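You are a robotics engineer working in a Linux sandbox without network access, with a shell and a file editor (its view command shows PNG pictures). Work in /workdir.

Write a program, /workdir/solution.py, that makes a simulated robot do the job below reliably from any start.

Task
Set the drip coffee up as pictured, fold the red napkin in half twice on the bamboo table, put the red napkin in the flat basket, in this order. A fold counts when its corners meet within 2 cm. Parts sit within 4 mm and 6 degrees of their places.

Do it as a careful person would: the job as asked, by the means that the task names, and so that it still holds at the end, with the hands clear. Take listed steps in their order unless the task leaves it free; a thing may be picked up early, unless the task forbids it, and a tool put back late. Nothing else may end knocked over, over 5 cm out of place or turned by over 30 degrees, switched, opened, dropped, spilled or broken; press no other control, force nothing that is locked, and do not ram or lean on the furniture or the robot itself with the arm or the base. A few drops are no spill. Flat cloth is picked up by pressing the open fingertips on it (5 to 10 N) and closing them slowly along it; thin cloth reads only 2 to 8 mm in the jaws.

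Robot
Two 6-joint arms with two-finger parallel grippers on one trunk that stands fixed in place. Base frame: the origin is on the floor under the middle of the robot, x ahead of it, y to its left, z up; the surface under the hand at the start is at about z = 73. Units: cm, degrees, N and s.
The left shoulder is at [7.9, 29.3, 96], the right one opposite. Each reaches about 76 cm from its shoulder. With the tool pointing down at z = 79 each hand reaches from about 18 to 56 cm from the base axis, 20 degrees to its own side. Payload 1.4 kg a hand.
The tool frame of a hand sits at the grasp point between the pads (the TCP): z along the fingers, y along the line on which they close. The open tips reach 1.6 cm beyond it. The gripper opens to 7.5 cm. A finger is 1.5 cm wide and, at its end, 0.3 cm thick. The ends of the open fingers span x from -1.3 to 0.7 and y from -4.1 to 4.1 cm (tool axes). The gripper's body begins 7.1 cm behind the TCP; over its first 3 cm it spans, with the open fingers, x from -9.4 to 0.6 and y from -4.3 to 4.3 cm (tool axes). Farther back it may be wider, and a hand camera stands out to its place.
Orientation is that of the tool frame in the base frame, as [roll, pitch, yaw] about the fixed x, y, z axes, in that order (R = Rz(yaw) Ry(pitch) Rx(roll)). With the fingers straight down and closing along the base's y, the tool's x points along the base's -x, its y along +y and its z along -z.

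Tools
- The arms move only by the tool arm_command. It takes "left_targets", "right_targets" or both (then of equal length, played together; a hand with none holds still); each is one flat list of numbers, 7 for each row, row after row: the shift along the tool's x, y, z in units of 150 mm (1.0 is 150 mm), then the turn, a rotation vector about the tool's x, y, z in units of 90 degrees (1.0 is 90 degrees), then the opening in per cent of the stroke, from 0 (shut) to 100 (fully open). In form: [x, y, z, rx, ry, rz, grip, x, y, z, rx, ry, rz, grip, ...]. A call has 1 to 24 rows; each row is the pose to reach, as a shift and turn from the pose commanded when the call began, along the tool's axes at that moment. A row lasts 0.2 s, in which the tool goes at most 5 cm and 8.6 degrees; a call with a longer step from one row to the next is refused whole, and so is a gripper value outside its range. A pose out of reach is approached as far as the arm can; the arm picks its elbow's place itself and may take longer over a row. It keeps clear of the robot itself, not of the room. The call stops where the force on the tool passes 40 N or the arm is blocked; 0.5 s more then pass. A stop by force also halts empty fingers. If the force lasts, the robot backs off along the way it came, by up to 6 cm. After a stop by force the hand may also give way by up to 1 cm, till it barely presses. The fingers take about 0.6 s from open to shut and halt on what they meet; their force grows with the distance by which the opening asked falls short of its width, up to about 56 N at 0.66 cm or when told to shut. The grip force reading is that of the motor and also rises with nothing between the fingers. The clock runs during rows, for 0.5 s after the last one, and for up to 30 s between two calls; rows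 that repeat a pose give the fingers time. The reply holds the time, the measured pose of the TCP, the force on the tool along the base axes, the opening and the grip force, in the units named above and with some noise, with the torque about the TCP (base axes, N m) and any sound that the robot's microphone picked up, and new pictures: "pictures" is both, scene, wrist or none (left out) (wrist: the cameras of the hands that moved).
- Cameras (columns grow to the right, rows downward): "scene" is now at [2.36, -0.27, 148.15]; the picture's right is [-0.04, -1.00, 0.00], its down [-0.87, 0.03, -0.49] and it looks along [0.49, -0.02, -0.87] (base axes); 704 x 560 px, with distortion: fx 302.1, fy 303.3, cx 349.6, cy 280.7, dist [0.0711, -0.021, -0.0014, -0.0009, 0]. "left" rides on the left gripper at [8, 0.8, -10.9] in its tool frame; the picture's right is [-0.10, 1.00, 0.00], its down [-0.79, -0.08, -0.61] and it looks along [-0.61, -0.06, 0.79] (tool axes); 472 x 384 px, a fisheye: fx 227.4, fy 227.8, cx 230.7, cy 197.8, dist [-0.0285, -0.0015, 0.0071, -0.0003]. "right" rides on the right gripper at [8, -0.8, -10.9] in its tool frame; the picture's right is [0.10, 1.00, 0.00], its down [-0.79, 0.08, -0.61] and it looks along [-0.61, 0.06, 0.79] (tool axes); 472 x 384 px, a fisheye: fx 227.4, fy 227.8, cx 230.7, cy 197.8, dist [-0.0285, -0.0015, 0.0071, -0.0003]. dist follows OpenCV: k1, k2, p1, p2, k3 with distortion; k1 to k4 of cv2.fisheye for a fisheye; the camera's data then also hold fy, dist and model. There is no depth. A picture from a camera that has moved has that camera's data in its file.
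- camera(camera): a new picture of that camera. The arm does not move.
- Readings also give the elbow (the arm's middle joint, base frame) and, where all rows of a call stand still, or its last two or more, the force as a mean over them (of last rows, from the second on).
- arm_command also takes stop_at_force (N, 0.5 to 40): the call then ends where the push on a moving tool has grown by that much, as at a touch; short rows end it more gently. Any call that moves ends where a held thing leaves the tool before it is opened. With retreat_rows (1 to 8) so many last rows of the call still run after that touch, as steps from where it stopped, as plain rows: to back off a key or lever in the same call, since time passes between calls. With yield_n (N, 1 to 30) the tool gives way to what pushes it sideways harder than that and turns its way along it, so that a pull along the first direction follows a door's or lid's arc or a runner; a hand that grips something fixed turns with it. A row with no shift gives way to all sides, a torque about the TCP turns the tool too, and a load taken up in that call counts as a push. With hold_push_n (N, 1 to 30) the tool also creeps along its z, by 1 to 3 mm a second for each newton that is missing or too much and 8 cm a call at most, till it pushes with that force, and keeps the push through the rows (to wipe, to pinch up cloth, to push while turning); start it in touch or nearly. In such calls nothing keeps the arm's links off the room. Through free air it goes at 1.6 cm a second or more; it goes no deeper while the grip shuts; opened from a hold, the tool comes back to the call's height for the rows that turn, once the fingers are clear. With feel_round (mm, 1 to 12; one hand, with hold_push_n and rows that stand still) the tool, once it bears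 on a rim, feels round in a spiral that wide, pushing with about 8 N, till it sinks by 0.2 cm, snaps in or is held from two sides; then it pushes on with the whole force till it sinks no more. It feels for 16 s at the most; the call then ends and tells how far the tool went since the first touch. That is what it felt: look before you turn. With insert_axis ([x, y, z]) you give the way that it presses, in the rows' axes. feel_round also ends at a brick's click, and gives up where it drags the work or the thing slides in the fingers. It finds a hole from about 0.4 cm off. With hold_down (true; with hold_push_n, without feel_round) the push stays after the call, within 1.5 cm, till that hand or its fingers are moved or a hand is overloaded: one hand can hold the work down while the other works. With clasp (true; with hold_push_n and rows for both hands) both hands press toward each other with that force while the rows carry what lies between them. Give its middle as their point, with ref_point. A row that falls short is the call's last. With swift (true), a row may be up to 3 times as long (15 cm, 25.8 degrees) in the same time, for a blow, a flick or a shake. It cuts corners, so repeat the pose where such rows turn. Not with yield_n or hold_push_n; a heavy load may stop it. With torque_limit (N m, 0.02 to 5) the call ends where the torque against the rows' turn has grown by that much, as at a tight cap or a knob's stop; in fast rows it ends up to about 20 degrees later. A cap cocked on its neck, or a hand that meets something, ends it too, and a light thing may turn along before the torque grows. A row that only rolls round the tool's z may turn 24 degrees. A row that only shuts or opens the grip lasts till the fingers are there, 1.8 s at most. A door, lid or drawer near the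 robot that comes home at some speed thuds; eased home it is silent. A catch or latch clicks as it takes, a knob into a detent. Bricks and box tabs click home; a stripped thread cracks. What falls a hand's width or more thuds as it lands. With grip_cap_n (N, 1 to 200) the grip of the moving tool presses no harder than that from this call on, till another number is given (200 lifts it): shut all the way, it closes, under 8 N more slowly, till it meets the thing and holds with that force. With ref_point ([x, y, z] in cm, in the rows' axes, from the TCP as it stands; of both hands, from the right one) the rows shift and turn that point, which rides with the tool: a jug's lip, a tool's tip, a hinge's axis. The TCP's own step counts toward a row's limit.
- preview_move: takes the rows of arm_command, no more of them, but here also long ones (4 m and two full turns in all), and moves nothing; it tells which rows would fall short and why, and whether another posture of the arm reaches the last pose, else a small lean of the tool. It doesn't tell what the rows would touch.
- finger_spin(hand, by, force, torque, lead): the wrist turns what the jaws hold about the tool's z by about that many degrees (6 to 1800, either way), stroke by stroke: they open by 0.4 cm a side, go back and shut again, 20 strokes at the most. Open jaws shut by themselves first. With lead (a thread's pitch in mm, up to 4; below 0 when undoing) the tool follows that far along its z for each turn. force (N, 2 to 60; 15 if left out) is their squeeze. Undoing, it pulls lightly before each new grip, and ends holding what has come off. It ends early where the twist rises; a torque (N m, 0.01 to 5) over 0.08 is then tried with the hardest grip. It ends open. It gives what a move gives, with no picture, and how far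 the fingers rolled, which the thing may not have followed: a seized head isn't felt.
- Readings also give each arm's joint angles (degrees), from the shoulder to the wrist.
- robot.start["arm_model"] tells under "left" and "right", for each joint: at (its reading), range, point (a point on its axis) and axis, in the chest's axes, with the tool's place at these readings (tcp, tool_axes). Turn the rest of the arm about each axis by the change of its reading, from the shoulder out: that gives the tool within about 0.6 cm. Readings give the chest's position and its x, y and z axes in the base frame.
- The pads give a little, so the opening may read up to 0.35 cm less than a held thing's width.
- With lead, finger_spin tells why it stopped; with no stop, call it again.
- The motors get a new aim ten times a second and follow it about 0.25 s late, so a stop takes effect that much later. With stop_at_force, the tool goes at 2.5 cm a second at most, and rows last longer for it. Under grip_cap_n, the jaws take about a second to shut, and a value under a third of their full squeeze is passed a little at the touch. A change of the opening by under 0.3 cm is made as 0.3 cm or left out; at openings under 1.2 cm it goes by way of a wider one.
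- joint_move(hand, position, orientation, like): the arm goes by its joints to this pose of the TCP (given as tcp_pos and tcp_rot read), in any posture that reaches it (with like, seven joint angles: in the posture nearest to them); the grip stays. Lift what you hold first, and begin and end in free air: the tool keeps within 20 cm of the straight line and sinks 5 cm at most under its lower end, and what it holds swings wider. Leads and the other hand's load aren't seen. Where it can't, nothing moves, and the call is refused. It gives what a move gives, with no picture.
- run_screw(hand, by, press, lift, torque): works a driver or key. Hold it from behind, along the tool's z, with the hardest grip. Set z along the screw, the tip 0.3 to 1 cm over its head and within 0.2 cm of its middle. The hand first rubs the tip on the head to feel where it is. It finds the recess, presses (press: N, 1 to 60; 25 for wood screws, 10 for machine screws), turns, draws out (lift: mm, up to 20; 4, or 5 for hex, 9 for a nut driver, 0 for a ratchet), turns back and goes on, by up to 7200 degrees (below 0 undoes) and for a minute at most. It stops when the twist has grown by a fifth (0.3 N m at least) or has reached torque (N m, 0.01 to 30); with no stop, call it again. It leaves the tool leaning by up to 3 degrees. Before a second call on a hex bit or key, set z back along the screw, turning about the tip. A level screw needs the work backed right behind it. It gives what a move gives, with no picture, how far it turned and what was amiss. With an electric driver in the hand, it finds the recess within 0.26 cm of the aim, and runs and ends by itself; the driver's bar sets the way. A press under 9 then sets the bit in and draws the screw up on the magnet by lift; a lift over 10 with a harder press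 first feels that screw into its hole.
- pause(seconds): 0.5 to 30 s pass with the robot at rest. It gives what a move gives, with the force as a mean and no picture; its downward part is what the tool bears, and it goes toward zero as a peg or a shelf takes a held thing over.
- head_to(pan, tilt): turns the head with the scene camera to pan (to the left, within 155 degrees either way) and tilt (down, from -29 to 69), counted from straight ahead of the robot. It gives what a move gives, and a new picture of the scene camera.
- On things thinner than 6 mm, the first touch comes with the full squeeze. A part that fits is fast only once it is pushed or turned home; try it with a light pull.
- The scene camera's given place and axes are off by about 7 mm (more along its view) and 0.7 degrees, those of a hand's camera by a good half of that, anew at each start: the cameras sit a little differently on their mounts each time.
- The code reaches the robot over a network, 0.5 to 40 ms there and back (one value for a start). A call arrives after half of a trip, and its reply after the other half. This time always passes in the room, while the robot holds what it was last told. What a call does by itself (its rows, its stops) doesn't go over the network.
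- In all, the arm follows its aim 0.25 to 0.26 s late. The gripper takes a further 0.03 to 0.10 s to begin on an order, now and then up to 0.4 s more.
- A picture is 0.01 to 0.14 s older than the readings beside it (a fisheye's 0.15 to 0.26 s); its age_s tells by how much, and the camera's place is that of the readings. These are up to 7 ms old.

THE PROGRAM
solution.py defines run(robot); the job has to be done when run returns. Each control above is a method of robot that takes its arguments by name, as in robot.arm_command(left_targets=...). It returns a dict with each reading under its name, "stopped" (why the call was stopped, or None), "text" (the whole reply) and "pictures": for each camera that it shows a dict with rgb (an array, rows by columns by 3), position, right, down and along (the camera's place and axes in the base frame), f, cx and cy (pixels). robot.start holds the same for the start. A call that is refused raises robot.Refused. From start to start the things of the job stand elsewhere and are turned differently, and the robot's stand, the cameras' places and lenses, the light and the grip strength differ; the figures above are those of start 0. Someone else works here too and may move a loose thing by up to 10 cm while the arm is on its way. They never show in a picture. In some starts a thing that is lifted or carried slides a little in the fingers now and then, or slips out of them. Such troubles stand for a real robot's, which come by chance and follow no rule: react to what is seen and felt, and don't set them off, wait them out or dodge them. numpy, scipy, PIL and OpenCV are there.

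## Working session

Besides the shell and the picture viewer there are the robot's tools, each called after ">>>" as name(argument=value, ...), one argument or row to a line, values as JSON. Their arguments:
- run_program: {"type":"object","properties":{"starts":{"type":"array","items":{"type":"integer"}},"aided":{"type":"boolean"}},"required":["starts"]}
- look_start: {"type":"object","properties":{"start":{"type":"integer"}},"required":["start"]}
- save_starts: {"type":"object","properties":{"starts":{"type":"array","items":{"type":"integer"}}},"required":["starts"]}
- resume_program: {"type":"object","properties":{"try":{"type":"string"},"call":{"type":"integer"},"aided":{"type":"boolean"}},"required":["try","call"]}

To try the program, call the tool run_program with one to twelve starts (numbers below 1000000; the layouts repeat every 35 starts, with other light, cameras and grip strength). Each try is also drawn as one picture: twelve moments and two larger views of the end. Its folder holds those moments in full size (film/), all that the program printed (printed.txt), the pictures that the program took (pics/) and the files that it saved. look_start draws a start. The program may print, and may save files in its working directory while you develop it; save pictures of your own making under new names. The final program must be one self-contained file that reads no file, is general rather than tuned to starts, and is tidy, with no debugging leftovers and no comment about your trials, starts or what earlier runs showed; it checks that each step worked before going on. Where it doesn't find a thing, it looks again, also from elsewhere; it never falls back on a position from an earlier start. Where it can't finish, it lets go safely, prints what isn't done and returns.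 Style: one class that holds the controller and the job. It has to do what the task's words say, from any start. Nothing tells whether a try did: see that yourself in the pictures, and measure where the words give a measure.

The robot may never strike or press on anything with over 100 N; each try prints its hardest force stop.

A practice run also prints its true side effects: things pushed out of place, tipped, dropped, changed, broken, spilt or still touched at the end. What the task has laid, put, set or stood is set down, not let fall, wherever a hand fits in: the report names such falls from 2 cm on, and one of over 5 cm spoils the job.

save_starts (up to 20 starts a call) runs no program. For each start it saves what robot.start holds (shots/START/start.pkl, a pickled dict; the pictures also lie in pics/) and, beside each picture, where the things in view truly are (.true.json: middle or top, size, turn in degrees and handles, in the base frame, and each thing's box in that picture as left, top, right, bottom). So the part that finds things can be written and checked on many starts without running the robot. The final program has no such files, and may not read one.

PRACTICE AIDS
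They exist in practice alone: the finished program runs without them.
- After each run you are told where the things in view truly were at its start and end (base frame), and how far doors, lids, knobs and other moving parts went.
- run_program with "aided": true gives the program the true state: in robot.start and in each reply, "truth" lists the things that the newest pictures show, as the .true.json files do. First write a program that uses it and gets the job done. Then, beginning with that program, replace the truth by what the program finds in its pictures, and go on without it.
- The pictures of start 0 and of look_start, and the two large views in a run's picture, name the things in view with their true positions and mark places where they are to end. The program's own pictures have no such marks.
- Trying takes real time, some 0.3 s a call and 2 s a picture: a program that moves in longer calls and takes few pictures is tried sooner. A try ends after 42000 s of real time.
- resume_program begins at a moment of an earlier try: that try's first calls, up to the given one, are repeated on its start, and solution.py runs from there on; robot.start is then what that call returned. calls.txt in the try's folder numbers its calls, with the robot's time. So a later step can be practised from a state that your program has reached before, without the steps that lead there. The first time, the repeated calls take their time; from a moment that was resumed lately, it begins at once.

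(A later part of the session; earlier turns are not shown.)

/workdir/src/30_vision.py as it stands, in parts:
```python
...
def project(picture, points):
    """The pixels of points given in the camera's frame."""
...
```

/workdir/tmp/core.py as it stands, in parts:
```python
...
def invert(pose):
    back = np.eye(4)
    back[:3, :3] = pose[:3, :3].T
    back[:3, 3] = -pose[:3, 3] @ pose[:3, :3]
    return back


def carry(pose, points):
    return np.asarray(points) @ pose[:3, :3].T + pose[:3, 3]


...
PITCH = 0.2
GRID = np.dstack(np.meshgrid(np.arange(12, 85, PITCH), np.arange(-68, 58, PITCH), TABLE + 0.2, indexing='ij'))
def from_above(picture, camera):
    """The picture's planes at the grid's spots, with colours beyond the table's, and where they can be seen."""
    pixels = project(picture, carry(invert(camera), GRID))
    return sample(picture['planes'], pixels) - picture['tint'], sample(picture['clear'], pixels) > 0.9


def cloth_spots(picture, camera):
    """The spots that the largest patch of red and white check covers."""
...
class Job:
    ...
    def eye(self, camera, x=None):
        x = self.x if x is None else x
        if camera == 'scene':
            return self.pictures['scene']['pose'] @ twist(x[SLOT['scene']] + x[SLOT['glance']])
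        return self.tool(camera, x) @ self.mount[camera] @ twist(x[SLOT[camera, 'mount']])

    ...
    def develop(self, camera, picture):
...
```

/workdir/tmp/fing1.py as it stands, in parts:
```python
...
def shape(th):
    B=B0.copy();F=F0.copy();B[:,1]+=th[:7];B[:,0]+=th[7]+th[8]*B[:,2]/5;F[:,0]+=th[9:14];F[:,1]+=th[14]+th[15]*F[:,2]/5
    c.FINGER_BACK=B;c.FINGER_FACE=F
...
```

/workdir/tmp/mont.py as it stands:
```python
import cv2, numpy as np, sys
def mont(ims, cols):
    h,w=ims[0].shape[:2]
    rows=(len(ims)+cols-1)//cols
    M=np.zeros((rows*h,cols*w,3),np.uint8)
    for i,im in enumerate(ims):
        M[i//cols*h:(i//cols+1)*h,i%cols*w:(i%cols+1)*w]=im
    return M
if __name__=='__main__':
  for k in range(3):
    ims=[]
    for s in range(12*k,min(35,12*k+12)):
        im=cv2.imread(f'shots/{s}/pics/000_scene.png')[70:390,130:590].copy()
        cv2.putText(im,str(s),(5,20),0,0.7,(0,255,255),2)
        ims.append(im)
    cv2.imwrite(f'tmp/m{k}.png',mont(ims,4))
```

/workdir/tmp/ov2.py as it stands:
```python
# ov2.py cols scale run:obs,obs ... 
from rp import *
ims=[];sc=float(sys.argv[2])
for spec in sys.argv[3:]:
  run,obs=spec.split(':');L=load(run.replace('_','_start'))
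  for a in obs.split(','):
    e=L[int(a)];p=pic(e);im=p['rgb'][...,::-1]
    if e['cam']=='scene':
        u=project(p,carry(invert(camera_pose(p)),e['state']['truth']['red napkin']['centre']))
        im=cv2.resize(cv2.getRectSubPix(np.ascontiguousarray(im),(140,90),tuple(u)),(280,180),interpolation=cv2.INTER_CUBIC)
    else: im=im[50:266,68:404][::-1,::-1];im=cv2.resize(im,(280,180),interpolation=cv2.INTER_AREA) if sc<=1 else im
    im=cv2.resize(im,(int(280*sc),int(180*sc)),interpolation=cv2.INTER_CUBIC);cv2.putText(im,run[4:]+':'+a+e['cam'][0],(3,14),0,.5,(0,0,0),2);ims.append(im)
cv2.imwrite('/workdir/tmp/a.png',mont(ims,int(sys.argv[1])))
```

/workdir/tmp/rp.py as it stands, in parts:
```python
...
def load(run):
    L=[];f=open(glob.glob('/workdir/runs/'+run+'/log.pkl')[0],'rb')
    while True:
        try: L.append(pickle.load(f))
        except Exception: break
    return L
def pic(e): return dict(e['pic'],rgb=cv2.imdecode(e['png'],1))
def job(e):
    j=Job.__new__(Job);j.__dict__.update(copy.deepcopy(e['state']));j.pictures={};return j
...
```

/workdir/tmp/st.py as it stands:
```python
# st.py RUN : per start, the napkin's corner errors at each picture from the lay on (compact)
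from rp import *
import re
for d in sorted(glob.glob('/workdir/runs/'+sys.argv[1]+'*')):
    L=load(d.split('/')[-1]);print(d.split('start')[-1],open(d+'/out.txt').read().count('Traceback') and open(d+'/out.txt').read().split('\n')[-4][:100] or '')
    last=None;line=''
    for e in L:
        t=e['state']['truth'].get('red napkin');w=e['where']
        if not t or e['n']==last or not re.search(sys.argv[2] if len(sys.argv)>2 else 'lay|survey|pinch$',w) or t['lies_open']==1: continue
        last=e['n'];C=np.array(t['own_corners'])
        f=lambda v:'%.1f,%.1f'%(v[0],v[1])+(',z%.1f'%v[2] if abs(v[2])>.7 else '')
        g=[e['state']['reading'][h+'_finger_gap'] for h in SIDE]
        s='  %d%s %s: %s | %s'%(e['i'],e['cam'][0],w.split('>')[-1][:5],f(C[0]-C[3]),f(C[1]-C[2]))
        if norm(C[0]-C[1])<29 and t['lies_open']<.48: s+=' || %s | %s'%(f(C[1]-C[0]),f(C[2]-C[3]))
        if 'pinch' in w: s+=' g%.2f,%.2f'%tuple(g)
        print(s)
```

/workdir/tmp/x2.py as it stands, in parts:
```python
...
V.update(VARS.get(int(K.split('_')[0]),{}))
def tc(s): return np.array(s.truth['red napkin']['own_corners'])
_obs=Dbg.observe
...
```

>>> run_program(
  starts=[327,338,348,356,362,373,383],
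  aided=true,
)

```text
start 327: the program ran to its end; ended at 247 s after 101 calls; force stops 0; side effects: none; picture: runs/028_start327/film.png
truly, at the start (base frame, cm): coffee server middle [61.4, -17.6, 73.9], turned -85.0 degrees; small tumbler middle [43.5, -9.9, 76.9], turned 165.0 degrees; phin cup middle [38.9, -18.8, 76.0], turned 0.0 degrees; phin press middle [32.5, -11.2, 75.0], turned -7.0 degrees; phin lid middle [47.8, -19.0, 74.5], turned -90.0 degrees; milk pot middle [34.2, -27.9, 75.3], turned 20.0 degrees; small tea cup middle [43.3, -27.2, 75.1], turned -78.0 degrees; red napkin middle [48.7, 11.4, 73.0], its own corners [[33.3, 27.4, 73.1], [32.8, -2.9, 73.1], [63.2, -3.9, 73.1], [63.6, 26.3, 73.1]], 100% lying open; bamboo table top [65.0, 26.5, 73.0], turned -90.0 degrees; guest basket top [46.0, -42.3, 73.4], turned -90.0 degrees; flat basket middle [46.0, -42.3, 74.2], turned -90.0 degrees
truly, at the end (base frame, cm): coffee server middle [61.4, -17.6, 73.9], turned -85.0 degrees; small tumbler middle [43.1, -24.7, 75.6], turned 172.0 degrees; phin cup middle [38.5, -19.3, 76.1], turned -7.0 degrees; phin press middle [32.5, -11.2, 75.0], turned -7.0 degrees; phin lid middle [48.8, -19.8, 74.5], turned -86.0 degrees; milk pot middle [34.2, -27.9, 75.3], turned 20.0 degrees; small tea cup middle [42.7, -30.2, 75.1], turned -58.0 degrees; red napkin middle [45.0, -42.9, 74.2], its own corners [[53.9, -37.4, 73.5], [53.1, -42.0, 74.5], [52.1, -40.9, 75.0], [51.6, -34.6, 73.5]], 26% lying open; bamboo table top [65.0, 26.5, 73.0], turned -90.0 degrees; guest basket top [46.0, -42.4, 73.4], turned -90.0 degrees; flat basket middle [46.0, -42.4, 74.2], turned -90.0 degrees

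start 338: the program ran to its end; ended at 237 s after 100 calls; force stops 0; side effects: none; picture: runs/028_start338/film.png
truly, at the start (base frame, cm): coffee server middle [64.5, -23.6, 73.9], turned 3.0 degrees; small tumbler middle [50.1, -15.2, 76.9], turned -70.0 degrees; phin cup middle [39.2, -22.4, 76.0], turned -93.0 degrees; phin press middle [35.1, -14.2, 75.0], turned -88.0 degrees; phin lid middle [50.3, -24.1, 74.5], turned -83.0 degrees; milk pot middle [34.9, -33.9, 75.3], turned 174.0 degrees; small tea cup middle [44.4, -31.7, 75.1], turned -102.0 degrees; red napkin middle [48.0, 6.5, 73.0], its own corners [[32.0, 21.8, 73.1], [32.7, -8.4, 73.1], [63.1, -8.2, 73.1], [62.3, 22.0, 73.1]], 100% lying open; bamboo table top [65.0, 21.5, 73.0], turned -90.0 degrees; guest basket top [51.0, -47.1, 73.4], turned -87.0 degrees; flat basket middle [51.0, -47.1, 74.2], turned -87.0 degrees
truly, at the end (base frame, cm): coffee server middle [64.5, -23.6, 73.9], turned 3.0 degrees; small tumbler middle [52.1, -21.0, 76.9], turned -10.0 degrees; phin cup middle [39.2, -22.4, 76.1], turned -93.0 degrees; phin press middle [35.1, -14.2, 75.0], turned -88.0 degrees; phin lid middle [50.4, -27.0, 74.5], turned -94.0 degrees; milk pot middle [34.9, -33.9, 75.3], turned 174.0 degrees; small tea cup middle [44.4, -31.7, 75.1], turned -102.0 degrees; red napkin middle [47.9, -47.0, 74.3], its own corners [[50.1, -38.2, 73.6], [53.3, -39.7, 74.6], [52.4, -37.9, 74.4], [51.3, -38.1, 73.5]], 25% lying open; bamboo table top [65.0, 21.5, 73.0], turned -90.0 degrees; guest basket top [51.0, -47.1, 73.4], turned -87.0 degrees; flat basket middle [51.0, -47.1, 74.2], turned -87.0 degrees; teal t-shirt middle [56.6, 50.5, 73.2], its own corners (two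 of the hem, then the upper outer ends) [[34.7, 32.3, 73.2], [32.3, 65.5, 73.2], [66.3, 76.5, 73.3], [69.8, 26.2, 73.3]], the middle of its top edge [76.8, 52.0, 73.2], 100% lying open

start 348: the program ran to its end; ended at 238 s after 106 calls; force stops 0; side effects: none; picture: runs/028_start348/film.png
truly, at the start (base frame, cm): coffee server middle [60.7, -21.8, 73.9], turned -89.0 degrees; small tumbler middle [39.8, -8.9, 76.9], turned -177.0 degrees; phin cup middle [33.0, -22.6, 76.0], turned -89.0 degrees; phin press middle [30.8, -9.4, 75.0], turned -63.0 degrees; phin lid middle [47.6, -17.5, 74.5], turned -94.0 degrees; milk pot middle [26.6, -32.8, 75.3], turned 9.0 degrees; small tea cup middle [42.1, -28.4, 75.1], turned -89.0 degrees; red napkin middle [48.6, 12.1, 73.0], its own corners [[33.4, 28.2, 73.1], [32.6, -2.0, 73.1], [62.9, -3.4, 73.1], [63.7, 26.8, 73.1]], 100% lying open; bamboo table top [60.0, 26.5, 73.0], turned -90.0 degrees; guest basket top [41.3, -43.1, 73.4], turned -85.0 degrees; flat basket middle [41.3, -43.1, 74.2], turned -85.0 degrees
truly, at the end (base frame, cm): coffee server middle [60.7, -21.8, 73.9], turned -89.0 degrees; small tumbler middle [39.8, -9.0, 76.9], turned -177.0 degrees; phin cup middle [33.0, -22.6, 76.0], turned -89.0 degrees; phin press middle [30.8, -9.4, 75.0], turned -63.0 degrees; phin lid middle [45.2, -33.8, 75.7], turned -37.0 degrees; milk pot middle [26.6, -32.8, 75.3], turned 9.0 degrees; small tea cup middle [39.5, -32.4, 75.2], turned -23.0 degrees; red napkin middle [41.4, -32.6, 75.7], its own corners [[42.8, -18.7, 73.1], [45.3, -32.6, 77.4], [44.2, -32.3, 77.7], [40.7, -18.0, 73.1]], 24% lying open; bamboo table top [60.0, 26.5, 73.0], turned -90.0 degrees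; guest basket top [41.3, -45.2, 73.4], turned -89.0 degrees; flat basket middle [41.3, -45.2, 74.2], turned -89.0 degrees; teal t-shirt middle [51.6, 55.5, 73.2], its own corners (two of the hem, then the upper outer ends) [[29.7, 37.3, 73.2], [27.3, 70.5, 73.2], [61.3, 81.5, 73.3], [64.8, 31.2, 73.3]], the middle of its top edge [71.8, 57.0, 73.2], 100% lying open

start 356: the program ran to its end; ended at 51 s after 21 calls; force stops 0; side effects: guest napkin is still touched; picture: runs/028_start356/film.png
truly, at the start (base frame, cm): coffee server middle [56.1, -22.8, 73.9], turned -94.0 degrees; small tumbler middle [38.5, -13.8, 76.9], turned -152.0 degrees; phin cup middle [31.0, -23.6, 76.0], turned -172.0 degrees; phin press middle [29.7, -13.2, 75.0], turned -174.0 degrees; phin lid middle [42.5, -23.4, 74.5], turned -86.0 degrees; milk pot middle [33.9, -31.6, 75.3], turned -95.0 degrees; small tea cup middle [42.5, -32.3, 75.1], turned -91.0 degrees; red napkin middle [45.2, 7.6, 73.0], its own corners [[29.3, 23.1, 73.1], [29.8, -7.2, 73.1], [60.2, -7.2, 73.1], [59.6, 23.0, 73.1]], 100% lying open; bamboo table top [60.0, 21.5, 73.0], turned -90.0 degrees; guest basket top [42.6, -47.3, 73.4], turned -85.0 degrees; flat basket middle [42.6, -47.3, 74.2], turned -85.0 degrees
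truly, at the end (base frame, cm): coffee server middle [56.1, -22.8, 73.9], turned -94.0 degrees; small tumbler middle [38.5, -13.8, 76.9], turned -152.0 degrees; phin cup middle [31.0, -23.6, 76.0], turned -172.0 degrees; phin press middle [29.7, -13.2, 75.0], turned -174.0 degrees; phin lid middle [42.5, -23.4, 74.5], turned -86.0 degrees; red napkin middle [42.1, 8.2, 73.2], its own corners [[24.7, 22.0, 73.1], [31.3, -7.0, 75.2], [58.3, -5.2, 73.1], [54.9, 24.9, 73.1]], 100% lying open; bamboo table top [60.0, 21.5, 73.0], turned -90.0 degrees; teal t-shirt middle [51.6, 50.6, 73.2], its own corners (two of the hem, then the upper outer ends) [[29.7, 32.3, 73.2], [27.3, 65.5, 73.2], [61.3, 76.6, 73.3], [64.8, 26.2, 73.3]], the middle of its top edge [71.8, 52.0, 73.2], 100% lying open; flat basket middle [42.6, -47.3, 74.2], turned -85.0 degrees

start 362: the program ran to its end; ended at 272 s after 102 calls; force stops 0; side effects: none; picture: runs/028_start362/film.png
truly, at the start (base frame, cm): coffee server middle [61.4, -17.6, 73.9], turned -85.0 degrees; small tumbler middle [43.5, -9.9, 76.9], turned 165.0 degrees; phin cup middle [38.9, -18.8, 76.0], turned 0.0 degrees; phin press middle [32.5, -11.2, 75.0], turned -7.0 degrees; phin lid middle [47.8, -19.0, 74.5], turned -90.0 degrees; milk pot middle [34.2, -27.9, 75.3], turned 20.0 degrees; small tea cup middle [43.3, -27.2, 75.1], turned -78.0 degrees; red napkin middle [48.7, 11.4, 73.0], its own corners [[33.3, 27.4, 73.1], [32.8, -2.9, 73.1], [63.2, -3.9, 73.1], [63.6, 26.3, 73.1]], 100% lying open; bamboo table top [65.0, 26.5, 73.0], turned -90.0 degrees; guest basket top [46.0, -42.3, 73.4], turned -90.0 degrees; flat basket middle [46.0, -42.3, 74.2], turned -90.0 degrees
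truly, at the end (base frame, cm): coffee server middle [61.4, -17.6, 73.9], turned -85.0 degrees; small tumbler middle [39.5, -25.4, 75.6], turned 117.0 degrees; phin cup middle [37.8, -19.7, 76.1], turned -16.0 degrees; phin press middle [32.5, -11.2, 75.0], turned -7.0 degrees; phin lid middle [48.5, -19.6, 74.5], turned -85.0 degrees; milk pot middle [34.1, -28.0, 75.3], turned 19.0 degrees; small tea cup middle [43.4, -28.7, 75.1], turned -72.0 degrees; red napkin middle [44.9, -43.9, 74.1], its own corners [[52.3, -37.3, 73.5], [53.5, -39.2, 74.0], [51.1, -38.2, 75.6], [51.4, -37.7, 73.5]], 25% lying open; bamboo table top [65.0, 26.5, 73.0], turned -90.0 degrees; guest basket top [46.0, -42.3, 73.4], turned -90.0 degrees; flat basket middle [46.0, -42.3, 74.2], turned -90.0 degrees

start 373: the program ran to its end; ended at 256 s after 118 calls; force stops 0; side effects: none; picture: runs/028_start373/film.png
truly, at the start (base frame, cm): coffee server middle [64.5, -23.6, 73.9], turned 3.0 degrees; small tumbler middle [50.1, -15.2, 76.9], turned -70.0 degrees; phin cup middle [39.2, -22.4, 76.0], turned -93.0 degrees; phin press middle [35.1, -14.2, 75.0], turned -88.0 degrees; phin lid middle [50.3, -24.1, 74.5], turned -83.0 degrees; milk pot middle [34.9, -33.9, 75.3], turned 174.0 degrees; small tea cup middle [44.4, -31.7, 75.1], turned -102.0 degrees; red napkin middle [48.0, 6.5, 73.0], its own corners [[32.0, 21.8, 73.1], [32.7, -8.4, 73.1], [63.1, -8.2, 73.1], [62.3, 22.0, 73.1]], 100% lying open; bamboo table top [65.0, 21.5, 73.0], turned -90.0 degrees; guest basket top [51.0, -47.1, 73.4], turned -87.0 degrees; flat basket middle [51.0, -47.1, 74.2], turned -87.0 degrees
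truly, at the end (base frame, cm): coffee server middle [64.5, -23.6, 73.9], turned 3.0 degrees; small tumbler middle [53.8, -28.5, 75.6], turned -155.0 degrees; phin cup middle [39.2, -22.4, 76.1], turned -93.0 degrees; phin press middle [35.1, -14.2, 75.0], turned -88.0 degrees; phin lid middle [48.0, -34.4, 74.5], turned -122.0 degrees; milk pot middle [34.9, -33.9, 75.3], turned 174.0 degrees; small tea cup middle [44.2, -31.8, 75.1], turned -103.0 degrees; red napkin middle [48.5, -46.4, 74.2], its own corners [[50.4, -38.2, 73.6], [53.9, -37.5, 74.8], [49.3, -37.7, 75.4], [51.6, -37.6, 73.5]], 25% lying open; bamboo table top [65.0, 21.5, 73.0], turned -90.0 degrees; guest basket top [51.0, -47.1, 73.4], turned -87.0 degrees; flat basket middle [51.0, -47.1, 74.2], turned -87.0 degrees; teal t-shirt middle [56.6, 50.5, 73.2], its own corners (two of the hem, then the upper outer ends) [[34.7, 32.3, 73.2], [32.3, 65.5, 73.2], [66.3, 76.5, 73.3], [69.8, 26.2, 73.3]], the middle of its top edge [76.8, 52.0, 73.2], 100% lying open

start 383: the program ran to its end; ended at 153 s after 64 calls; force stops 0; side effects: guest napkin is still touched; picture: runs/028_start383/film.png
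truly, at the start (base frame, cm): coffee server middle [60.7, -21.8, 73.9], turned -89.0 degrees; small tumbler middle [39.8, -8.9, 76.9], turned -177.0 degrees; phin cup middle [33.0, -22.6, 76.0], turned -89.0 degrees; phin press middle [30.8, -9.4, 75.0], turned -63.0 degrees; phin lid middle [47.6, -17.5, 74.5], turned -94.0 degrees; milk pot middle [26.6, -32.8, 75.3], turned 9.0 degrees; small tea cup middle [42.1, -28.4, 75.1], turned -89.0 degrees; red napkin middle [48.6, 12.1, 73.0], its own corners [[33.4, 28.2, 73.1], [32.6, -2.0, 73.1], [62.9, -3.4, 73.1], [63.7, 26.8, 73.1]], 100% lying open; bamboo table top [60.0, 26.5, 73.0], turned -90.0 degrees; guest basket top [41.3, -43.1, 73.4], turned -85.0 degrees; flat basket middle [41.3, -43.1, 74.2], turned -85.0 degrees
truly, at the end (base frame, cm): coffee server middle [60.7, -21.8, 73.9], turned -89.0 degrees; small tumbler middle [39.8, -8.9, 76.9], turned -177.0 degrees; phin cup middle [33.0, -22.6, 76.0], turned -89.0 degrees; phin press middle [30.8, -9.4, 75.0], turned -63.0 degrees; phin lid middle [47.6, -17.5, 74.5], turned -94.0 degrees; milk pot middle [26.6, -32.8, 75.3], turned 9.0 degrees; small tea cup middle [42.1, -28.4, 75.1], turned -89.0 degrees; red napkin middle [38.7, 9.8, 74.0], its own corners [[51.5, 19.7, 73.6], [23.2, 10.3, 73.5], [23.8, 12.5, 74.5], [51.7, 20.1, 73.1]], 49% lying open; bamboo table top [60.0, 26.5, 73.0], turned -90.0 degrees
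```

```bash
cd /workdir/tmp; python3 st.py 028 'lead|survey|iron|open' | awk '{printf "%s", $0; if ($0 ~ /^[0-9]/ || $0 ~ /surve/) printf "\n"}' | cut -c1-900; grep -h '^@' ../runs/028_start{356,383}/out.txt
```

```text
327 RuntimeError: not found: tumbler
  14l lead: -0.5,2.1,z27.4 | 2.4,1.1,z25.9  16l lead: 1.1,1.0,z27.7 | 1.8,-2.3,z25.6 || -28.3,-5.5,z-0.9 | -29.0,-2.2,z1.2  18l lead: 4.2,-15.8,z10.8 | 4.9,-14.6,z10.6  20l lead: 1.9,-11.3,z9.0 | 3.0,-11.6,z8.4  22l lead: 1.0,-6.1,z5.6 | 1.8,-6.0,z5.0  24l lead: 0.6,-2.8,z1.5 | 1.2,-2.8,z0.8  26l open_: -0.2,-0.7 | 0.9,-1.0  28l lead: -0.2,-0.7 | 0.9,-1.0  30s surve: -0.2,-0.7 | 0.9,-1.0
  43l lead: 1.0,-0.9,z0.7 | -0.3,-0.8,z1.3 || -15.3,-8.6,z12.7 | -14.0,-8.7,z12.1  45l lead: 1.0,-0.8,z0.7 | 4.1,3.2 || -5.0,-3.3,z8.2 | -8.1,-7.3,z9.3  47l lead: 1.0,-0.8,z0.7 | 5.4,0.5,z-2.5 || 0.4,-5.1,z2.3 | -4.0,-6.4,z5.5  49l lead: 1.0,-0.8,z0.7 | 3.8,0.6,z-0.8 || 0.9,-4.7,z1.4 | -1.9,-6.1,z2.9  51l open_: 0.8,-0.2 | 4.4,1.2,z-0.8 || 1.2,-4.6,z1.4 | -2.4,-6.0,z2.3  53l lead: 0.8,-0.2 | 1.9,0.1 || 1.3,-5.0,z1.6 | 0.2,-5.3,z2.0  57l lead: 0.8,-0.3 | 2.4,-1.3 || 1.2,-5.3,z1.1 | -0.4,-4.3,z1.5  59s surve: 0.8,-0.3 | 2.4,-1.3 || 1.2,-5.3,z1.1 | -0.4,-4.3,z1.5
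  66r lead: 1.8,-2.6,z1.0 | 0.3,-0.6,z-0.7 || -1.2,-4.8,z1.7 | 0.3,-6.8,z3.4  67r lead: 1.7,-2.7 | 0.5,-0.8 || -1.0,-3.3,z3.3 | 0.2,-5.2,z3.0  68r lead: 2.2,-2.7 | 1.2,-1.5,z-0.8 || -0.8,-4.4,z0.7 | 0.2,-5.6,z1.5  69r lead: 2.2,-2.7 | 1.1,-1.3 || -0.8,-4.6,z0.9 | 0.3,-6.0,z1.5  71r lead: 2.3,-2.8 | 1.0,-1.1 || -0.8,-4.6,z1.0 | 0.5,-6.3,z1.5  72s surve: 2.3,-2.8 | 1.0,-1.1 || -0.8,-4.6,z1.0 | 0.5,-6.3,z1.5
  73s surve: 2.3,-2.8 | 1.0,-1.1 || -0.8,-4.6,z1.0 | 0.5,-6.3,z1.5
  74s surve: 2.3,-2.8 | 1.0,-1.1 || -0.8,-4.6,z1.0 | 0.5,-6.3,z1.5
338 
  14l lead: -1.2,2.5,z27.4 | 1.6,2.3,z25.8  16l lead: 1.5,0.5,z27.6 | 1.8,-2.4,z25.7  18l lead: 3.9,-16.3,z11.1 | 4.1,-15.6,z10.1  20l lead: 1.9,-11.2,z8.6 | 2.8,-12.7,z8.5  22l lead: 0.9,-6.4,z5.2 | 1.6,-6.4,z5.0  24l lead: 0.5,-3.0,z1.4 | 1.1,-3.4,z0.7  26l open_: 0.1,-1.3 | 0.8,-1.7  28l lead: 0.1,-1.3 | 0.8,-1.7  30s surve: 0.1,-1.3 | 0.8,-1.7
  43l lead: 0.5,-1.2 | 0.2,-1.8 || -15.9,-5.3,z10.8 | -15.6,-4.7,z10.8  45l lead: 0.5,-1.1 | 0.1,-1.8 || -9.9,-5.0,z8.5 | -9.5,-4.3,z8.3  47l lead: 0.3,-0.5 | 0.1,-1.7 || -5.0,-4.1,z4.9 | -4.8,-2.9,z4.5  49l lead: 0.1,0.0 | 0.1,-1.7,z0.8 || -3.1,-4.4,z2.3 | -3.1,-2.7,z1.5  51l open_: -0.1,0.2 | 2.2,-2.6,z-0.7 || 1.8,-4.3,z1.1 | -0.5,-1.5,z1.8  53l lead: -0.1,0.2 | 1.7,-2.7,z-0.7 || 1.8,-4.3,z1.1 | 0.0,-1.4,z1.8  57l lead: -0.2,0.3 | 0.8,-2.9 || 1.8,-4.4,z1.1 | 0.8,-1.2,z1.4  59s surve: -0.2,0.3 | 0.8,-2.9 || 1.8,-4.4,z1.1 | 0.8,-1.2,z1.4
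  66r lead: -1.1,-0.4 | 0.4,-0.8 || 1.9,-1.4,z1.2 | 0.4,-1.0,z1.3  67r lead: -0.7,0.2 | 0.8,-1.9 || 2.9,-2.4 | 1.4,-0.3  68r lead: -1.2,-0.1 | 0.8,-1.9 || 3.2,-1.9,z1.1 | 1.2,-0.1,z0.8  69r lead: -1.2,0.0 | 0.9,-1.8 || 3.2,-1.6,z0.9 | 1.1,0.2,z0.9  71r lead: -1.2,-0.1 | 0.9,-1.8 || 3.2,-1.5,z1.0 | 1.1,0.2,z0.9  72s surve: -1.2,-0.1 | 0.9,-1.8 || 3.2,-1.5,z1.0 | 1.1,0.2,z0.9
348 RuntimeError: not found: lid, tea
  14l lead: -1.1,1.7,z27.3 | 0.0,2.2,z25.7  16l lead: 1.1,0.6,z27.5 | 1.7,-2.4,z25.7  18l lead: 3.1,-16.2,z10.8 | 3.5,-16.5,z9.8  20l lead: 1.3,-11.6,z8.6 | 2.6,-12.2,z8.3  22l lead: 0.7,-6.4,z5.6 | 1.6,-6.4,z5.2  24l lead: 0.1,-3.1,z1.0 | 0.9,-3.5,z1.2  26l open_: -0.2,-1.2,z0.7 | 0.7,-1.8  28l iron: 0.2,-1.9 | 0.6,-2.2  30l lead: 0.1,-1.3 | 0.7,-1.8  32s surve: 0.1,-1.3 | 0.7,-1.8
  45l lead: 0.1,-0.9 | 0.1,-1.4,z0.9 || -15.4,-4.6,z11.3 | -15.4,-4.1,z10.6  47l lead: 0.1,-0.9 | 0.1,-1.4,z1.0 || -9.4,-4.0,z8.4 | -9.4,-3.5,z7.6  49l lead: 0.0,-0.7 | 0.1,-1.6,z0.7 || -5.0,-2.1,z4.4 | -5.1,-1.2,z3.9  51l lead: -0.2,0.0 | 0.1,-1.6,z0.7 || -3.3,-2.8,z1.7 | -3.6,-1.2,z1.1  53l open_: -0.3,0.2 | 1.0,-1.0 || -0.6,-1.9,z2.7 | -1.9,-0.7,z3.2  55l lead: -0.4,0.3 | 0.9,-0.9,z-1.1 || 1.4,-1.5,z1.2 | 0.1,-0.3,z2.4  59l lead: -0.3,0.3 | 0.1,-1.5 || 1.5,-1.4,z1.2 | 1.1,0.4,z1.4  61s surve: -0.3,0.3 | 0.1,-1.5 || 1.5,-1.4,z1.2 | 1.1,0.4,z1.4
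  67r lead: 0.5,-0.5 | 0.7,-1.5,z-0.9 || 2.9,-17.7,z2.2 | 2.7,-16.7,z3.1  68r lead: 0.6,-0.3 | 0.5,-1.7 || 2.7,-17.6,z2.2 | 2.8,-16.2,z2.0  69r lead: 1.8,-0.6 | 0.7,-0.7 || 2.6,-16.3,z5.2 | 3.7,-16.2,z5.5  70r lead: 1.7,-0.6 | 0.6,-0.6 || 2.3,-16.0,z5.1 | 3.4,-16.0,z5.6  72r lead: 2.1,-0.7 | 1.1,-0.3 || 2.5,-13.9,z4.3 | 3.5,-14.3,z4.6  73s surve: 2.1,-0.7 | 1.1,-0.3 || 2.5,-13.9,z4.3 | 3.5,-14.3,z4.6
  74s surve: 2.1,-0.7 | 1.1,-0.3 || 2.5,-13.9,z4.3 | 3.5,-14.3,z4.6
  75s surve: 2.1,-0.7 | 1.1,-0.3 || 2.5,-13.9,z4.3 | 3.5,-14.3,z4.6
356 RuntimeError: the fingers did not catch the napkin
362 RuntimeError: not found: tumbler
  14l lead: -0.4,1.5,z27.5 | 2.1,1.5,z25.9  16l lead: 1.1,-0.1,z27.7 | 2.5,-3.6,z25.2 || -28.0,-4.6,z-1.0 | -29.4,-1.1,z1.5  18l lead: 2.7,-16.9,z10.3 | 4.1,-17.3,z10.1  20l lead: 1.6,-11.9,z8.9 | 2.8,-11.7,z8.3  22l lead: 0.8,-6.2,z5.8 | 1.5,-6.2,z4.8  24l lead: 0.1,-2.7,z1.5 | 1.1,-2.9,z0.7  26l open_: -0.2,-0.9 | 0.9,-1.3  28l lead: -0.2,-0.9 | 0.9,-1.3  30s surve: -0.2,-0.9 | 0.9,-1.3
  43l lead: 0.0,-0.4,z0.7 | 0.1,-0.7,z2.9 || -14.2,-6.2,z12.9 | -14.3,-5.9,z10.7  45l lead: 0.0,-0.3,z0.7 | 0.1,-0.5,z3.0 || -8.3,-5.4,z9.8 | -8.4,-5.2,z7.5  47l lead: 0.0,-0.3,z0.7 | 0.0,-1.1,z2.8 || -4.9,-5.5,z6.0 | -4.9,-4.7,z3.9  49l lead: 0.0,-0.2 | 0.0,-1.1,z2.8 || -3.1,-5.7,z3.3 | -3.1,-4.8,z1.1  51l open_: 0.0,-0.2 | 3.5,-0.6,z-0.7 || 0.5,-4.6 | -3.0,-4.2,z0.9  53l lead: 0.0,-0.2 | -0.1,0.0,z-1.1 || 1.8,-4.5 | 1.9,-4.7,z1.3  57l lead: 0.1,-0.3 | 0.2,-0.9,z-1.2 || 1.5,-4.4 | 1.4,-3.8,z1.3  59s surve: 0.1,-0.3 | 0.2,-0.9,z-1.2 || 1.5,-4.4 | 1.4,-3.8,z1.3
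  66r lead: 0.9,1.0,z1.1 | 0.5,-2.0 || -0.3,-4.3 | 0.1,-1.3,z1.1  67r lead: 1.0,0.6 | 1.7,-1.3,z-1.3 || 1.0,-1.6,z1.1 | 0.3,0.3,z2.5  68r lead: 0.9,0.4 | 1.7,-1.1,z-1.5 || 1.1,-1.9 | 0.3,-0.4,z1.6  69r lead: 0.9,0.4 | 2.2,-1.0,z-1.5 || 1.2,-1.9 | -0.1,-0.5,z2.0  71r lead: 0.9,0.4 | 2.4,-1.0,z-1.6 || 1.2,-1.9 | -0.3,-0.5,z2.1  72s surve: 0.9,0.4 | 2.4,-1.0,z-1.6 || 1.2,-1.9 | -0.3,-0.5,z2.1
  73s surve: 0.9,0.4 | 2.4,-1.0,z-1.6 || 1.2,-1.9 | -0.3,-0.5,z2.1
  74s surve: 0.9,0.4 | 2.4,-1.0,z-1.6 || 1.2,-1.9 | -0.3,-0.5,z2.1
373 RuntimeError: not found: tumbler
  14l lead: -1.1,2.2,z27.3 | 1.5,1.8,z26.0 || -0.3,-28.8,z0.9 | -2.9,-28.4,z2.2  16l lead: 1.4,1.8,z27.0 | 1.3,-1.4,z26.2  18l lead: 3.6,-15.4,z10.9 | 4.1,-14.0,z10.2  20l lead: 1.4,-11.1,z8.7 | 2.6,-12.4,z8.5  22l lead: 0.4,-6.4,z5.1 | 1.4,-6.2,z5.1  24l lead: 0.0,-3.2,z1.4 | 0.8,-3.6,z0.9  26l open_: -0.2,-1.4,z1.0 | 0.7,-1.8  28l iron: -0.3,-1.4,z1.1 | 0.7,-1.8  30l lead: -0.1,-1.4,z1.1 | 0.7,-1.6  32s surve: -0.1,-1.4,z1.1 | 0.7,-1.6
  45l lead: -0.1,-1.0,z1.0 | 0.1,-1.0,z1.8 || -15.2,-4.0,z11.7 | -15.4,-4.0,z10.9  47l lead: -0.1,-1.0,z0.9 | 0.1,-0.8,z1.8 || -9.1,-3.3,z9.1 | -9.3,-3.5,z8.2  49l lead: -0.1,-0.7 | 0.1,-0.8,z1.9 || -5.8,-2.7,z5.7 | -6.0,-2.6,z4.3  51l lead: -0.3,-0.3 | 0.1,-1.0,z1.7 || -3.4,-2.7,z3.3 | -3.8,-2.0,z2.0  53l open_: -0.4,-0.1 | 3.2,-4.5,z3.1 || 0.0,-5.2,z4.2 | -3.6,-0.8,z1.4  55l lead: -0.4,0.0 | 5.4,-4.5,z2.4 || 2.7,-5.4,z4.1 | -3.1,-0.9,z2.0  59l lead: -0.5,0.0 | 6.8,-1.4,z-1.1 || 5.3,-2.0,z1.0 | -2.0,-0.6,z2.1  61s surve: -0.5,0.0 | 6.8,-1.4,z-1.1 || 5.3,-2.0,z1.0 | -2.0,-0.6,z2.1
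  68r lead: -0.9,-0.9 | 5.6,1.4 || 3.4,1.2,z1.0 | -3.1,-1.1,z1.3  69r lead: -1.1,-0.7 | 3.6,0.2,z-1.5 || 3.2,1.1 | -1.5,0.2,z2.3  70r lead: -1.2,-0.6 | 4.3,0.1 || 3.3,0.6,z1.2 | -2.2,-0.1,z1.7  71r lead: -1.2,-0.6 | 4.6,0.2 || 3.5,0.7,z1.2 | -2.3,-0.1,z1.8  73r lead: -1.2,-0.6 | 4.6,0.2 || 3.5,0.7,z1.2 | -2.3,-0.1,z1.9  74s surve: -1.2,-0.6 | 4.6,0.2 || 3.5,0.7,z1.2 | -2.3,-0.1,z1.9
  75s surve: -1.2,-0.6 | 4.6,0.2 || 3.5,0.7,z1.2 | -2.3,-0.1,z1.9
  76s surve: -1.2,-0.6 | 4.6,0.2 || 3.5,0.7,z1.2 | -2.3,-0.1,z1.9
383 RuntimeError: the arms did not get to where they were sent
  14l lead: 0.0,2.7,z27.4 | 2.0,2.2,z25.8  16l lead: 2.1,0.5,z27.4 | 2.4,-2.9,z25.5  18l lead: 4.9,-16.5,z11.2 | 4.9,-14.6,z10.2  20l lead: 1.9,-11.3,z8.6 | 3.2,-12.3,z8.5  22l lead: 0.5,-6.6,z4.9 | 1.9,-6.2,z5.1  24l lead: -0.1,-3.0,z0.8 | 1.5,-2.9,z1.3  26l open_: -0.3,-0.9 | 0.9,-2.0  28l iron: -0.1,-1.6,z0.7 | 0.9,-2.0  30l lead: -0.2,-1.0 | 0.9,-2.1  32s surve: -0.2,-1.0 | 0.9,-2.1
@ level l 1.52 F8>-1.2 r -1.11 F7>1.2
@ level l 1.79 F6>-1.2 r -0.94 F9>1.2
@ level l 1.18 F10>-1.2 r 1.10 F9>-0.7
@ level l 1.31 F8>-1.2 r 0.67 F9>-0.0
@ level l 0.81 F11>-1.2 r 0.57 F9>-0.0
@ pressed l obs 9 miss [ 0.5  -0.05] z -0.35 roll 7.4 [0. 4. 0.]
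@ pressed r obs 9 miss [0.17 0.22] z -0.09 roll 1.2 [0. 4. 0.]
@ level l 0.76 F9>-1.2 r -0.53 F7>1.2
@ level l 1.01 F8>-1.2 r 1.16 F7>-0.7
@ level l -1.38 F10>0.7 r 0.43 F8>-0.0
@ level l -1.13 F9>0.7 r 0.32 F9>-0.0
@ level l 0.28 F9>-0.0 r 0.15 F9>0.0
@ pressed l obs 9 miss [ 0.24 -0.19] z 0.40 roll 3.3 [0. 4. 0.]
@ pressed r obs 9 miss [0.07 0.14] z -0.22 roll 1.9 [0. 4. 0.]
@ level l 0.85 F9>-1.2 r -0.82 F8>1.2
@ level l 0.41 F11>-0.0 r -0.58 F9>1.2
@ level l 0.57 F9>-0.0 r 0.54 F9>-0.0
@ pressed l obs 40 miss [-0.01 -0.58] z 0.23 roll 4.1 [ 0. 31.  0.]
@ pressed r obs 40 miss [0.28 1.16] z -0.16 roll 1.8 [ 0. 25.  0.]
```

```bash
cd /workdir/tmp; for s in 327 338 362; do echo $s; grep -n 'hem' ../runs/028_start$s/out.txt | tail -12 | awk '{$1="";printf "%s;", $0}'; echo; done; tail -8 ../runs/028_start383/out.txt | head -3; grep '^#' ../runs/028_start383/out.txt | tail -4 | cut -c1-220; python3 ov2.py 5 1 028_338:30,43,44,47,48,49,50,51,52,53,54,57,58,59,72 028_327:30,43,44,49,50,51,52,57,58,59
```

```text
327
 hem l 3.5 moved [0.05 0.49] at [30.96 10.69]; hem r 3.5 moved [-0.21 0.7 ] at [33.26 -2.95]; hem l 2 moved [ 0.04 -0.01] at [30.99 10.69]; hem r 2 moved [-0.24 -0.17] at [33.06 -3.17]; hem l 1 moved [-0.1 0.17] at [30.86 10.83]; hem r 1 moved [-0.03 0.19] at [32.99 -2.99]; hem l 6 moved [0. 0.] at [48.61 13.58]; hem r 6 moved [-1.29 -1.41] at [52.82 2.2 ]; hem l 2 moved [0. 0.] at [48.61 13.58]; hem r 2 moved [ 0.2 -0.01] at [52.62 2.18]; hem l 1 moved [0. 0.] at [48.61 13.58]; hem r 1 moved [0.15 0.1 ] at [52.49 2.05];
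338
 hem l 3.5 moved [-0.59 0.05] at [30.21 8.97]; hem r 3.5 moved [-0.43 -0.46] at [32.23 -5.91]; hem l 2 moved [-0.04 -0.19] at [30.2 8.78]; hem r 2 moved [-0.09 0.18] at [32.12 -5.74]; hem l 1 moved [-0.12 0.04] at [30.08 8.81]; hem r 1 moved [ 0.01 -0.26] at [32.15 -6. ]; hem l 6 moved [0. 0.] at [48.69 11.59]; hem r 6 moved [-0.61 -0.05] at [52.08 -1.69]; hem l 2 moved [-1.24 -1. ] at [49.79 12.73]; hem r 2 moved [0.04 0.13] at [52.06 -1.82]; hem l 1 moved [ 0.36 -0.06] at [49.43 12.75]; hem r 1 moved [-0.02 0.12] at [52.09 -1.94];
362
 hem l 3.5 moved [-0.04 0.41] at [31.31 15.2 ]; hem r 3.5 moved [-0.39 0.42] at [32.57 1.17]; hem l 2 moved [-0. 0.01] at [31.31 15.21]; hem r 2 moved [-0.2 0.17] at [32.35 1.32]; hem l 1 moved [-0. -0.04] at [31.31 15.17]; hem r 1 moved [-0.02 0.16] at [32.31 1.48]; hem l 6 moved [0. 0.] at [48.78 17.03]; hem r 6 moved [-0.53 -3.07] at [51.55 7.14]; hem l 2 moved [0. 0.] at [48.78 17.03]; hem r 2 moved [0.09 0. ] at [51.46 7.12]; hem l 1 moved [0. 0.] at [48.78 17.03]; hem r 1 moved [0.64 0.06] at [50.84 6.99];
  File "solution.py", line 1283, in lead
    raise RuntimeError('the arms did not get to where they were sent')
RuntimeError: the arms did not get to where they were sent
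#61 t151 w1061 second_fold>pinch_corners>pinch l 7 [25.86 12.97 77.97] lag [-0.97  0.74 -0.98] F [0.9, 3.1, -1.3] gap 1.19 11.2 
#61 t151 w1061 second_fold>pinch_corners>pinch r 7 [30.19  3.06 77.13] lag [-0.87  0.43 -1.26] F [-0.4, -3.0, 1.3] gap 1.16 20.7 
#62 t153 w1089 second_fold>lead l 22 [25.33 11.87 80.27] lag [0. 0. 0.] F [0.3, -0.4, 0.7] gap 0.0 41.8 stopped in row 5 (left hand): the held thing left the tool; the commanded pose is now the 
#62 t153 w1089 second_fold>lead r 22 [28.42  2.84 79.3 ] lag [0. 0. 0.] F [0.4, 0.2, -0.6] gap 0.2 11.4 stopped in row 5 (left hand): the held thing left the tool; the commanded pose is now the 
```

View /workdir/tmp/a.png

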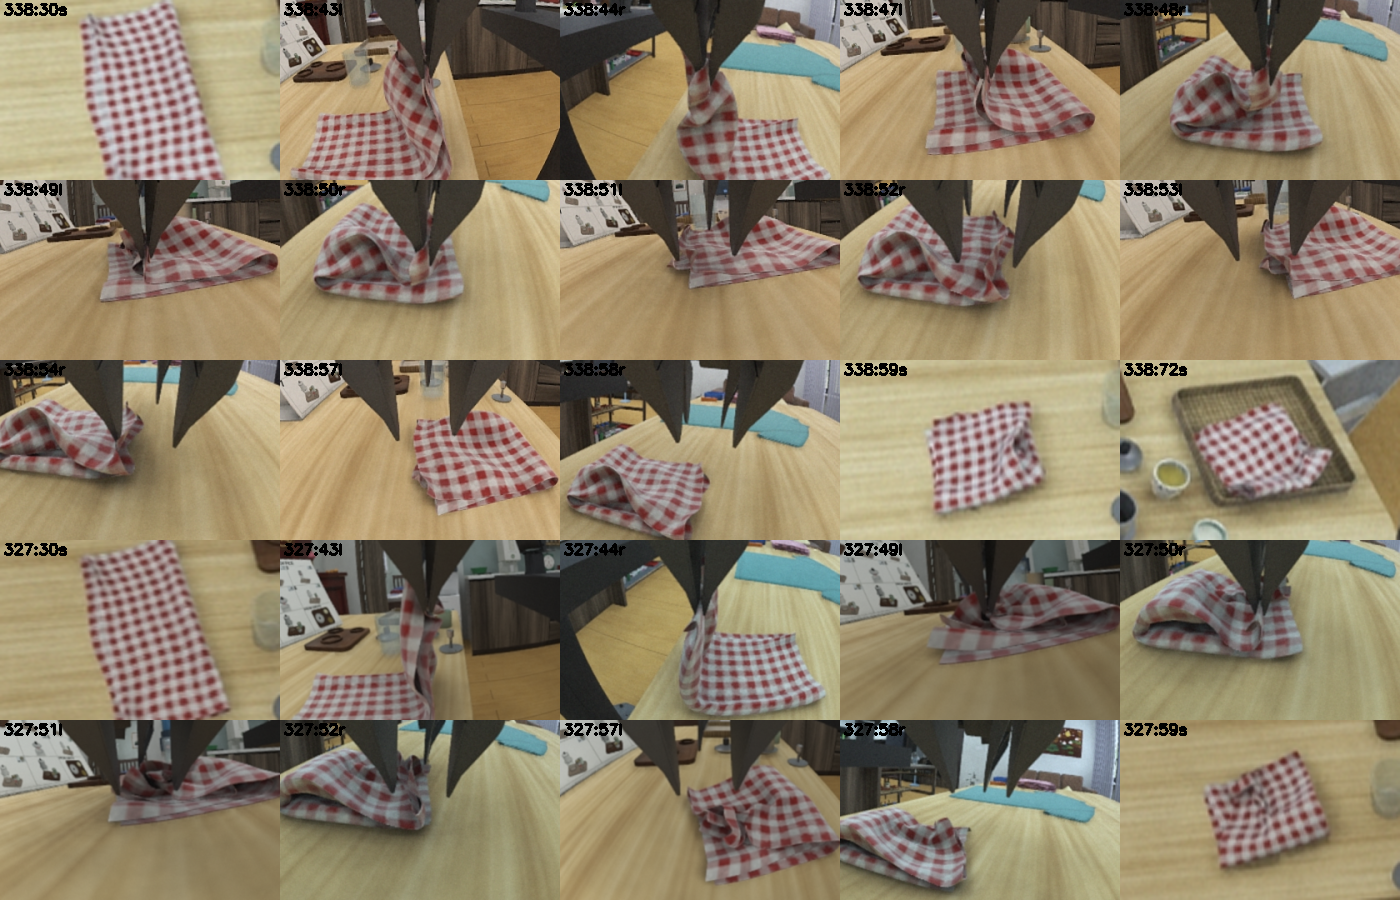

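```bash
cd /workdir/tmp; grep -h '^@ pre' ../runs/028_start{327,338,348,362,373}/out.txt | cut -c10-70 | paste - - ; python3 ov2.py 5 1 028_348:39,41,43,45,51,53,55,57,59,61,40,42,44,46,52,54,56,58,60,30
```

```text
 l obs 9 miss [ 0.27 -0.14] z 0.05 roll 0.7 [0. 4. 0.]	 r obs 9 miss [-0.07  0.22] z -0.15 roll 1.3 [0. 4. 0.]
 l obs 38 miss [ 0.54 -1.25] z 0.15 roll 4.5 [ 0. 34.  0.]	 r obs 38 miss [-0.25  0.44] z -0.03 roll 1.6 [ 0. 25.  0.]
 r obs 63 miss [ 0.43 -0.46] z -0.03 roll 2.0 [ 0. 13.  0.]	 l obs 9 miss [ 0.44 -0.3 ] z 0.38 roll 2.2 [0. 4. 0.]
 r obs 9 miss [0.19 0.21] z -0.16 roll 0.8 [0. 4. 0.]	 l obs 38 miss [ 0.29 -1.29] z 0.26 roll 4.3 [ 0. 31.  0.]
 r obs 38 miss [-0.35  0.57] z -0.16 roll 0.6 [ 0. 25.  0.]	 r obs 63 miss [ 0.4  -0.31] z -0.11 roll 2.2 [ 0. 13.  0.]
 l obs 9 miss [ 0.29 -0.14] z -0.07 roll 1.4 [0. 4. 0.]	 r obs 9 miss [0.08 0.12] z -0.14 roll 1.3 [0. 4. 0.]
 l obs 40 miss [ 0.24 -0.97] z 0.32 roll 1.2 [ 0. 31.  0.]	 r obs 40 miss [0.2  0.88] z -0.03 roll 1.6 [ 0. 25.  0.]
 r obs 65 miss [ 0.86 -1.64] z 0.50 roll 8.0 [ 0. 25.  0.]	 l obs 9 miss [ 0.55 -0.11] z 0.19 roll 0.8 [0. 4. 0.]
 r obs 9 miss [-0.15  0.13] z -0.06 roll 1.5 [0. 4. 0.]	 l obs 38 miss [ 0.49 -1.15] z 0.30 roll 3.6 [ 0. 34.  0.]
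 r obs 38 miss [-0.14  0.54] z 0.09 roll 1.2 [ 0. 25.  0.]	 r obs 63 miss [ 0.38 -0.63] z 0.21 roll 2.0 [ 0. 16.  0.]
 l obs 9 miss [ 0.18 -0.1 ] z 0.36 roll 2.2 [0. 4. 0.]	 r obs 9 miss [-0.05  0.12] z -0.22 roll 1.4 [0. 4. 0.]
 l obs 40 miss [ 0.56 -1.56] z 0.27 roll 1.2 [ 0. 31.  0.]	 r obs 40 miss [0.   0.55] z -0.08 roll 1.3 [ 0. 25.  0.]
 r obs 65 miss [ 0.24 -0.3 ] z -0.04 roll 2.1 [ 0. 13.  0.]	
```

View /workdir/tmp/a.png

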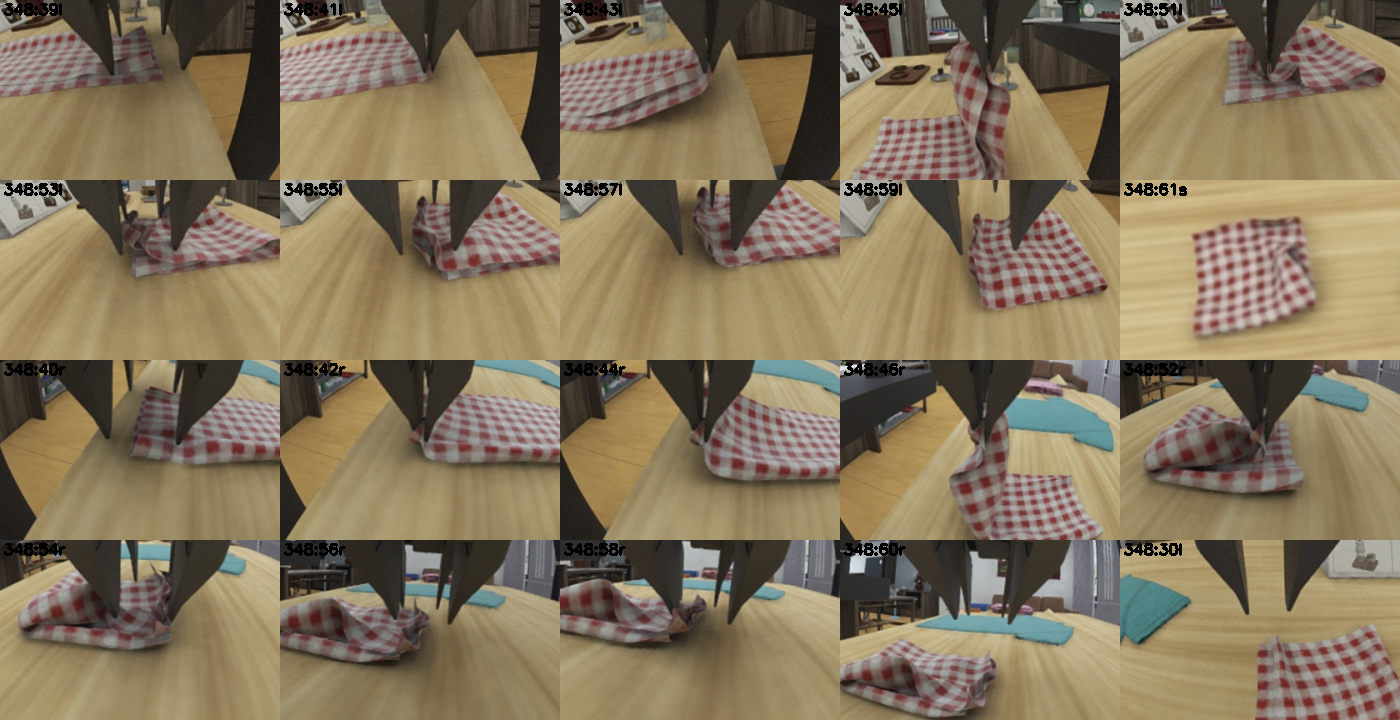

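```bash
cd /workdir/tmp; grep -n "def colour_planes" -A14 ../src/30_vision.py; grep -n "def table_tint" -A10 ../src/30_vision.py; cat > cs.py <<'E'
# cs.py run:obs,obs ... cloth mask from above with true corners
from rp import *
ims=[]
for spec in sys.argv[2:]:
  run,obs=spec.split(':');L=load(run.replace('_','_start'))
  for a in obs.split(','):
    e=L[int(a)];j=job(e);cam=e['cam'];p=j.develop(cam,pic(e));eye=j.eye(cam)
    px=project(p,carry(invert(eye),GRID));im=cv2.remap(p['rgb'][...,::-1].copy(),px[...,0].astype('f4'),px[...,1].astype('f4'),1)
    pl,clear=from_above(p,eye);im[~clear]//=2
    sp=cloth_spots(p,eye);m=np.zeros(im.shape[:2],'u1');ij=np.round((sp[:,:2]-GRID[0,0,:2])/PITCH).astype(int);m[ij[:,0],ij[:,1]]=1
    C=np.array(e['state']['truth']['red napkin']['own_corners']);S=2
    im=cv2.resize(im,None,fx=S,fy=S);cv2.drawContours(im,cv2.findContours(cv2.resize(m,None,fx=S,fy=S,interpolation=0),cv2.RETR_LIST,1)[0],-1,(0,255,0),1)
    for c in C: cv2.circle(im,tuple(((c[1::-1]-GRID[0,0,1::-1])/PITCH*S).astype(int).tolist()),3,(255,0,0),-1)
    c=(np.array(e['state']['truth']['red napkin']['centre'])[1::-1]-GRID[0,0,1::-1])/PITCH*S
    im=cv2.getRectSubPix(im,(340,340),tuple(c))[::-1,::-1].copy();cv2.putText(im,run[4:]+':'+a+cam[0],(3,14),0,.5,(0,255,255),2);ims.append(im)
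cv2.imwrite('/workdir/tmp/a.png',mont(ims,int(sys.argv[1])))
E
python3 cs.py 4 028_327:43,45,47,44 028_362:43,45,47,46
```

```text
31:def colour_planes(rgb):
32-    """Brightness, blueness and redness, all free of the exposure."""
33-    smooth = cv2.GaussianBlur(np.asarray(rgb, np.float32), (0, 0), 0.8)
34-    grey = smooth.mean(2)
35-    red, green, blue = np.moveaxis(np.log(smooth + 12), 2, 0)
36-    light = max(float(np.percentile(grey, 85)), 60.0)
37-    return np.dstack([grey / light, blue - (red + green) / 2, red - green])
38-
39-
40-def sample(image, pixels):
41-    pixels = np.asarray(pixels, np.float32)
42-    rows = pixels.reshape(-1, pixels.shape[-2], 2)
43-    parts = [cv2.remap(image, rows[i:i + 30000], None, cv2.INTER_LINEAR) for i in range(0, len(rows), 30000)]
44-    return np.concatenate(parts).reshape(pixels.shape[:-1] + image.shape[2:])
45-
```

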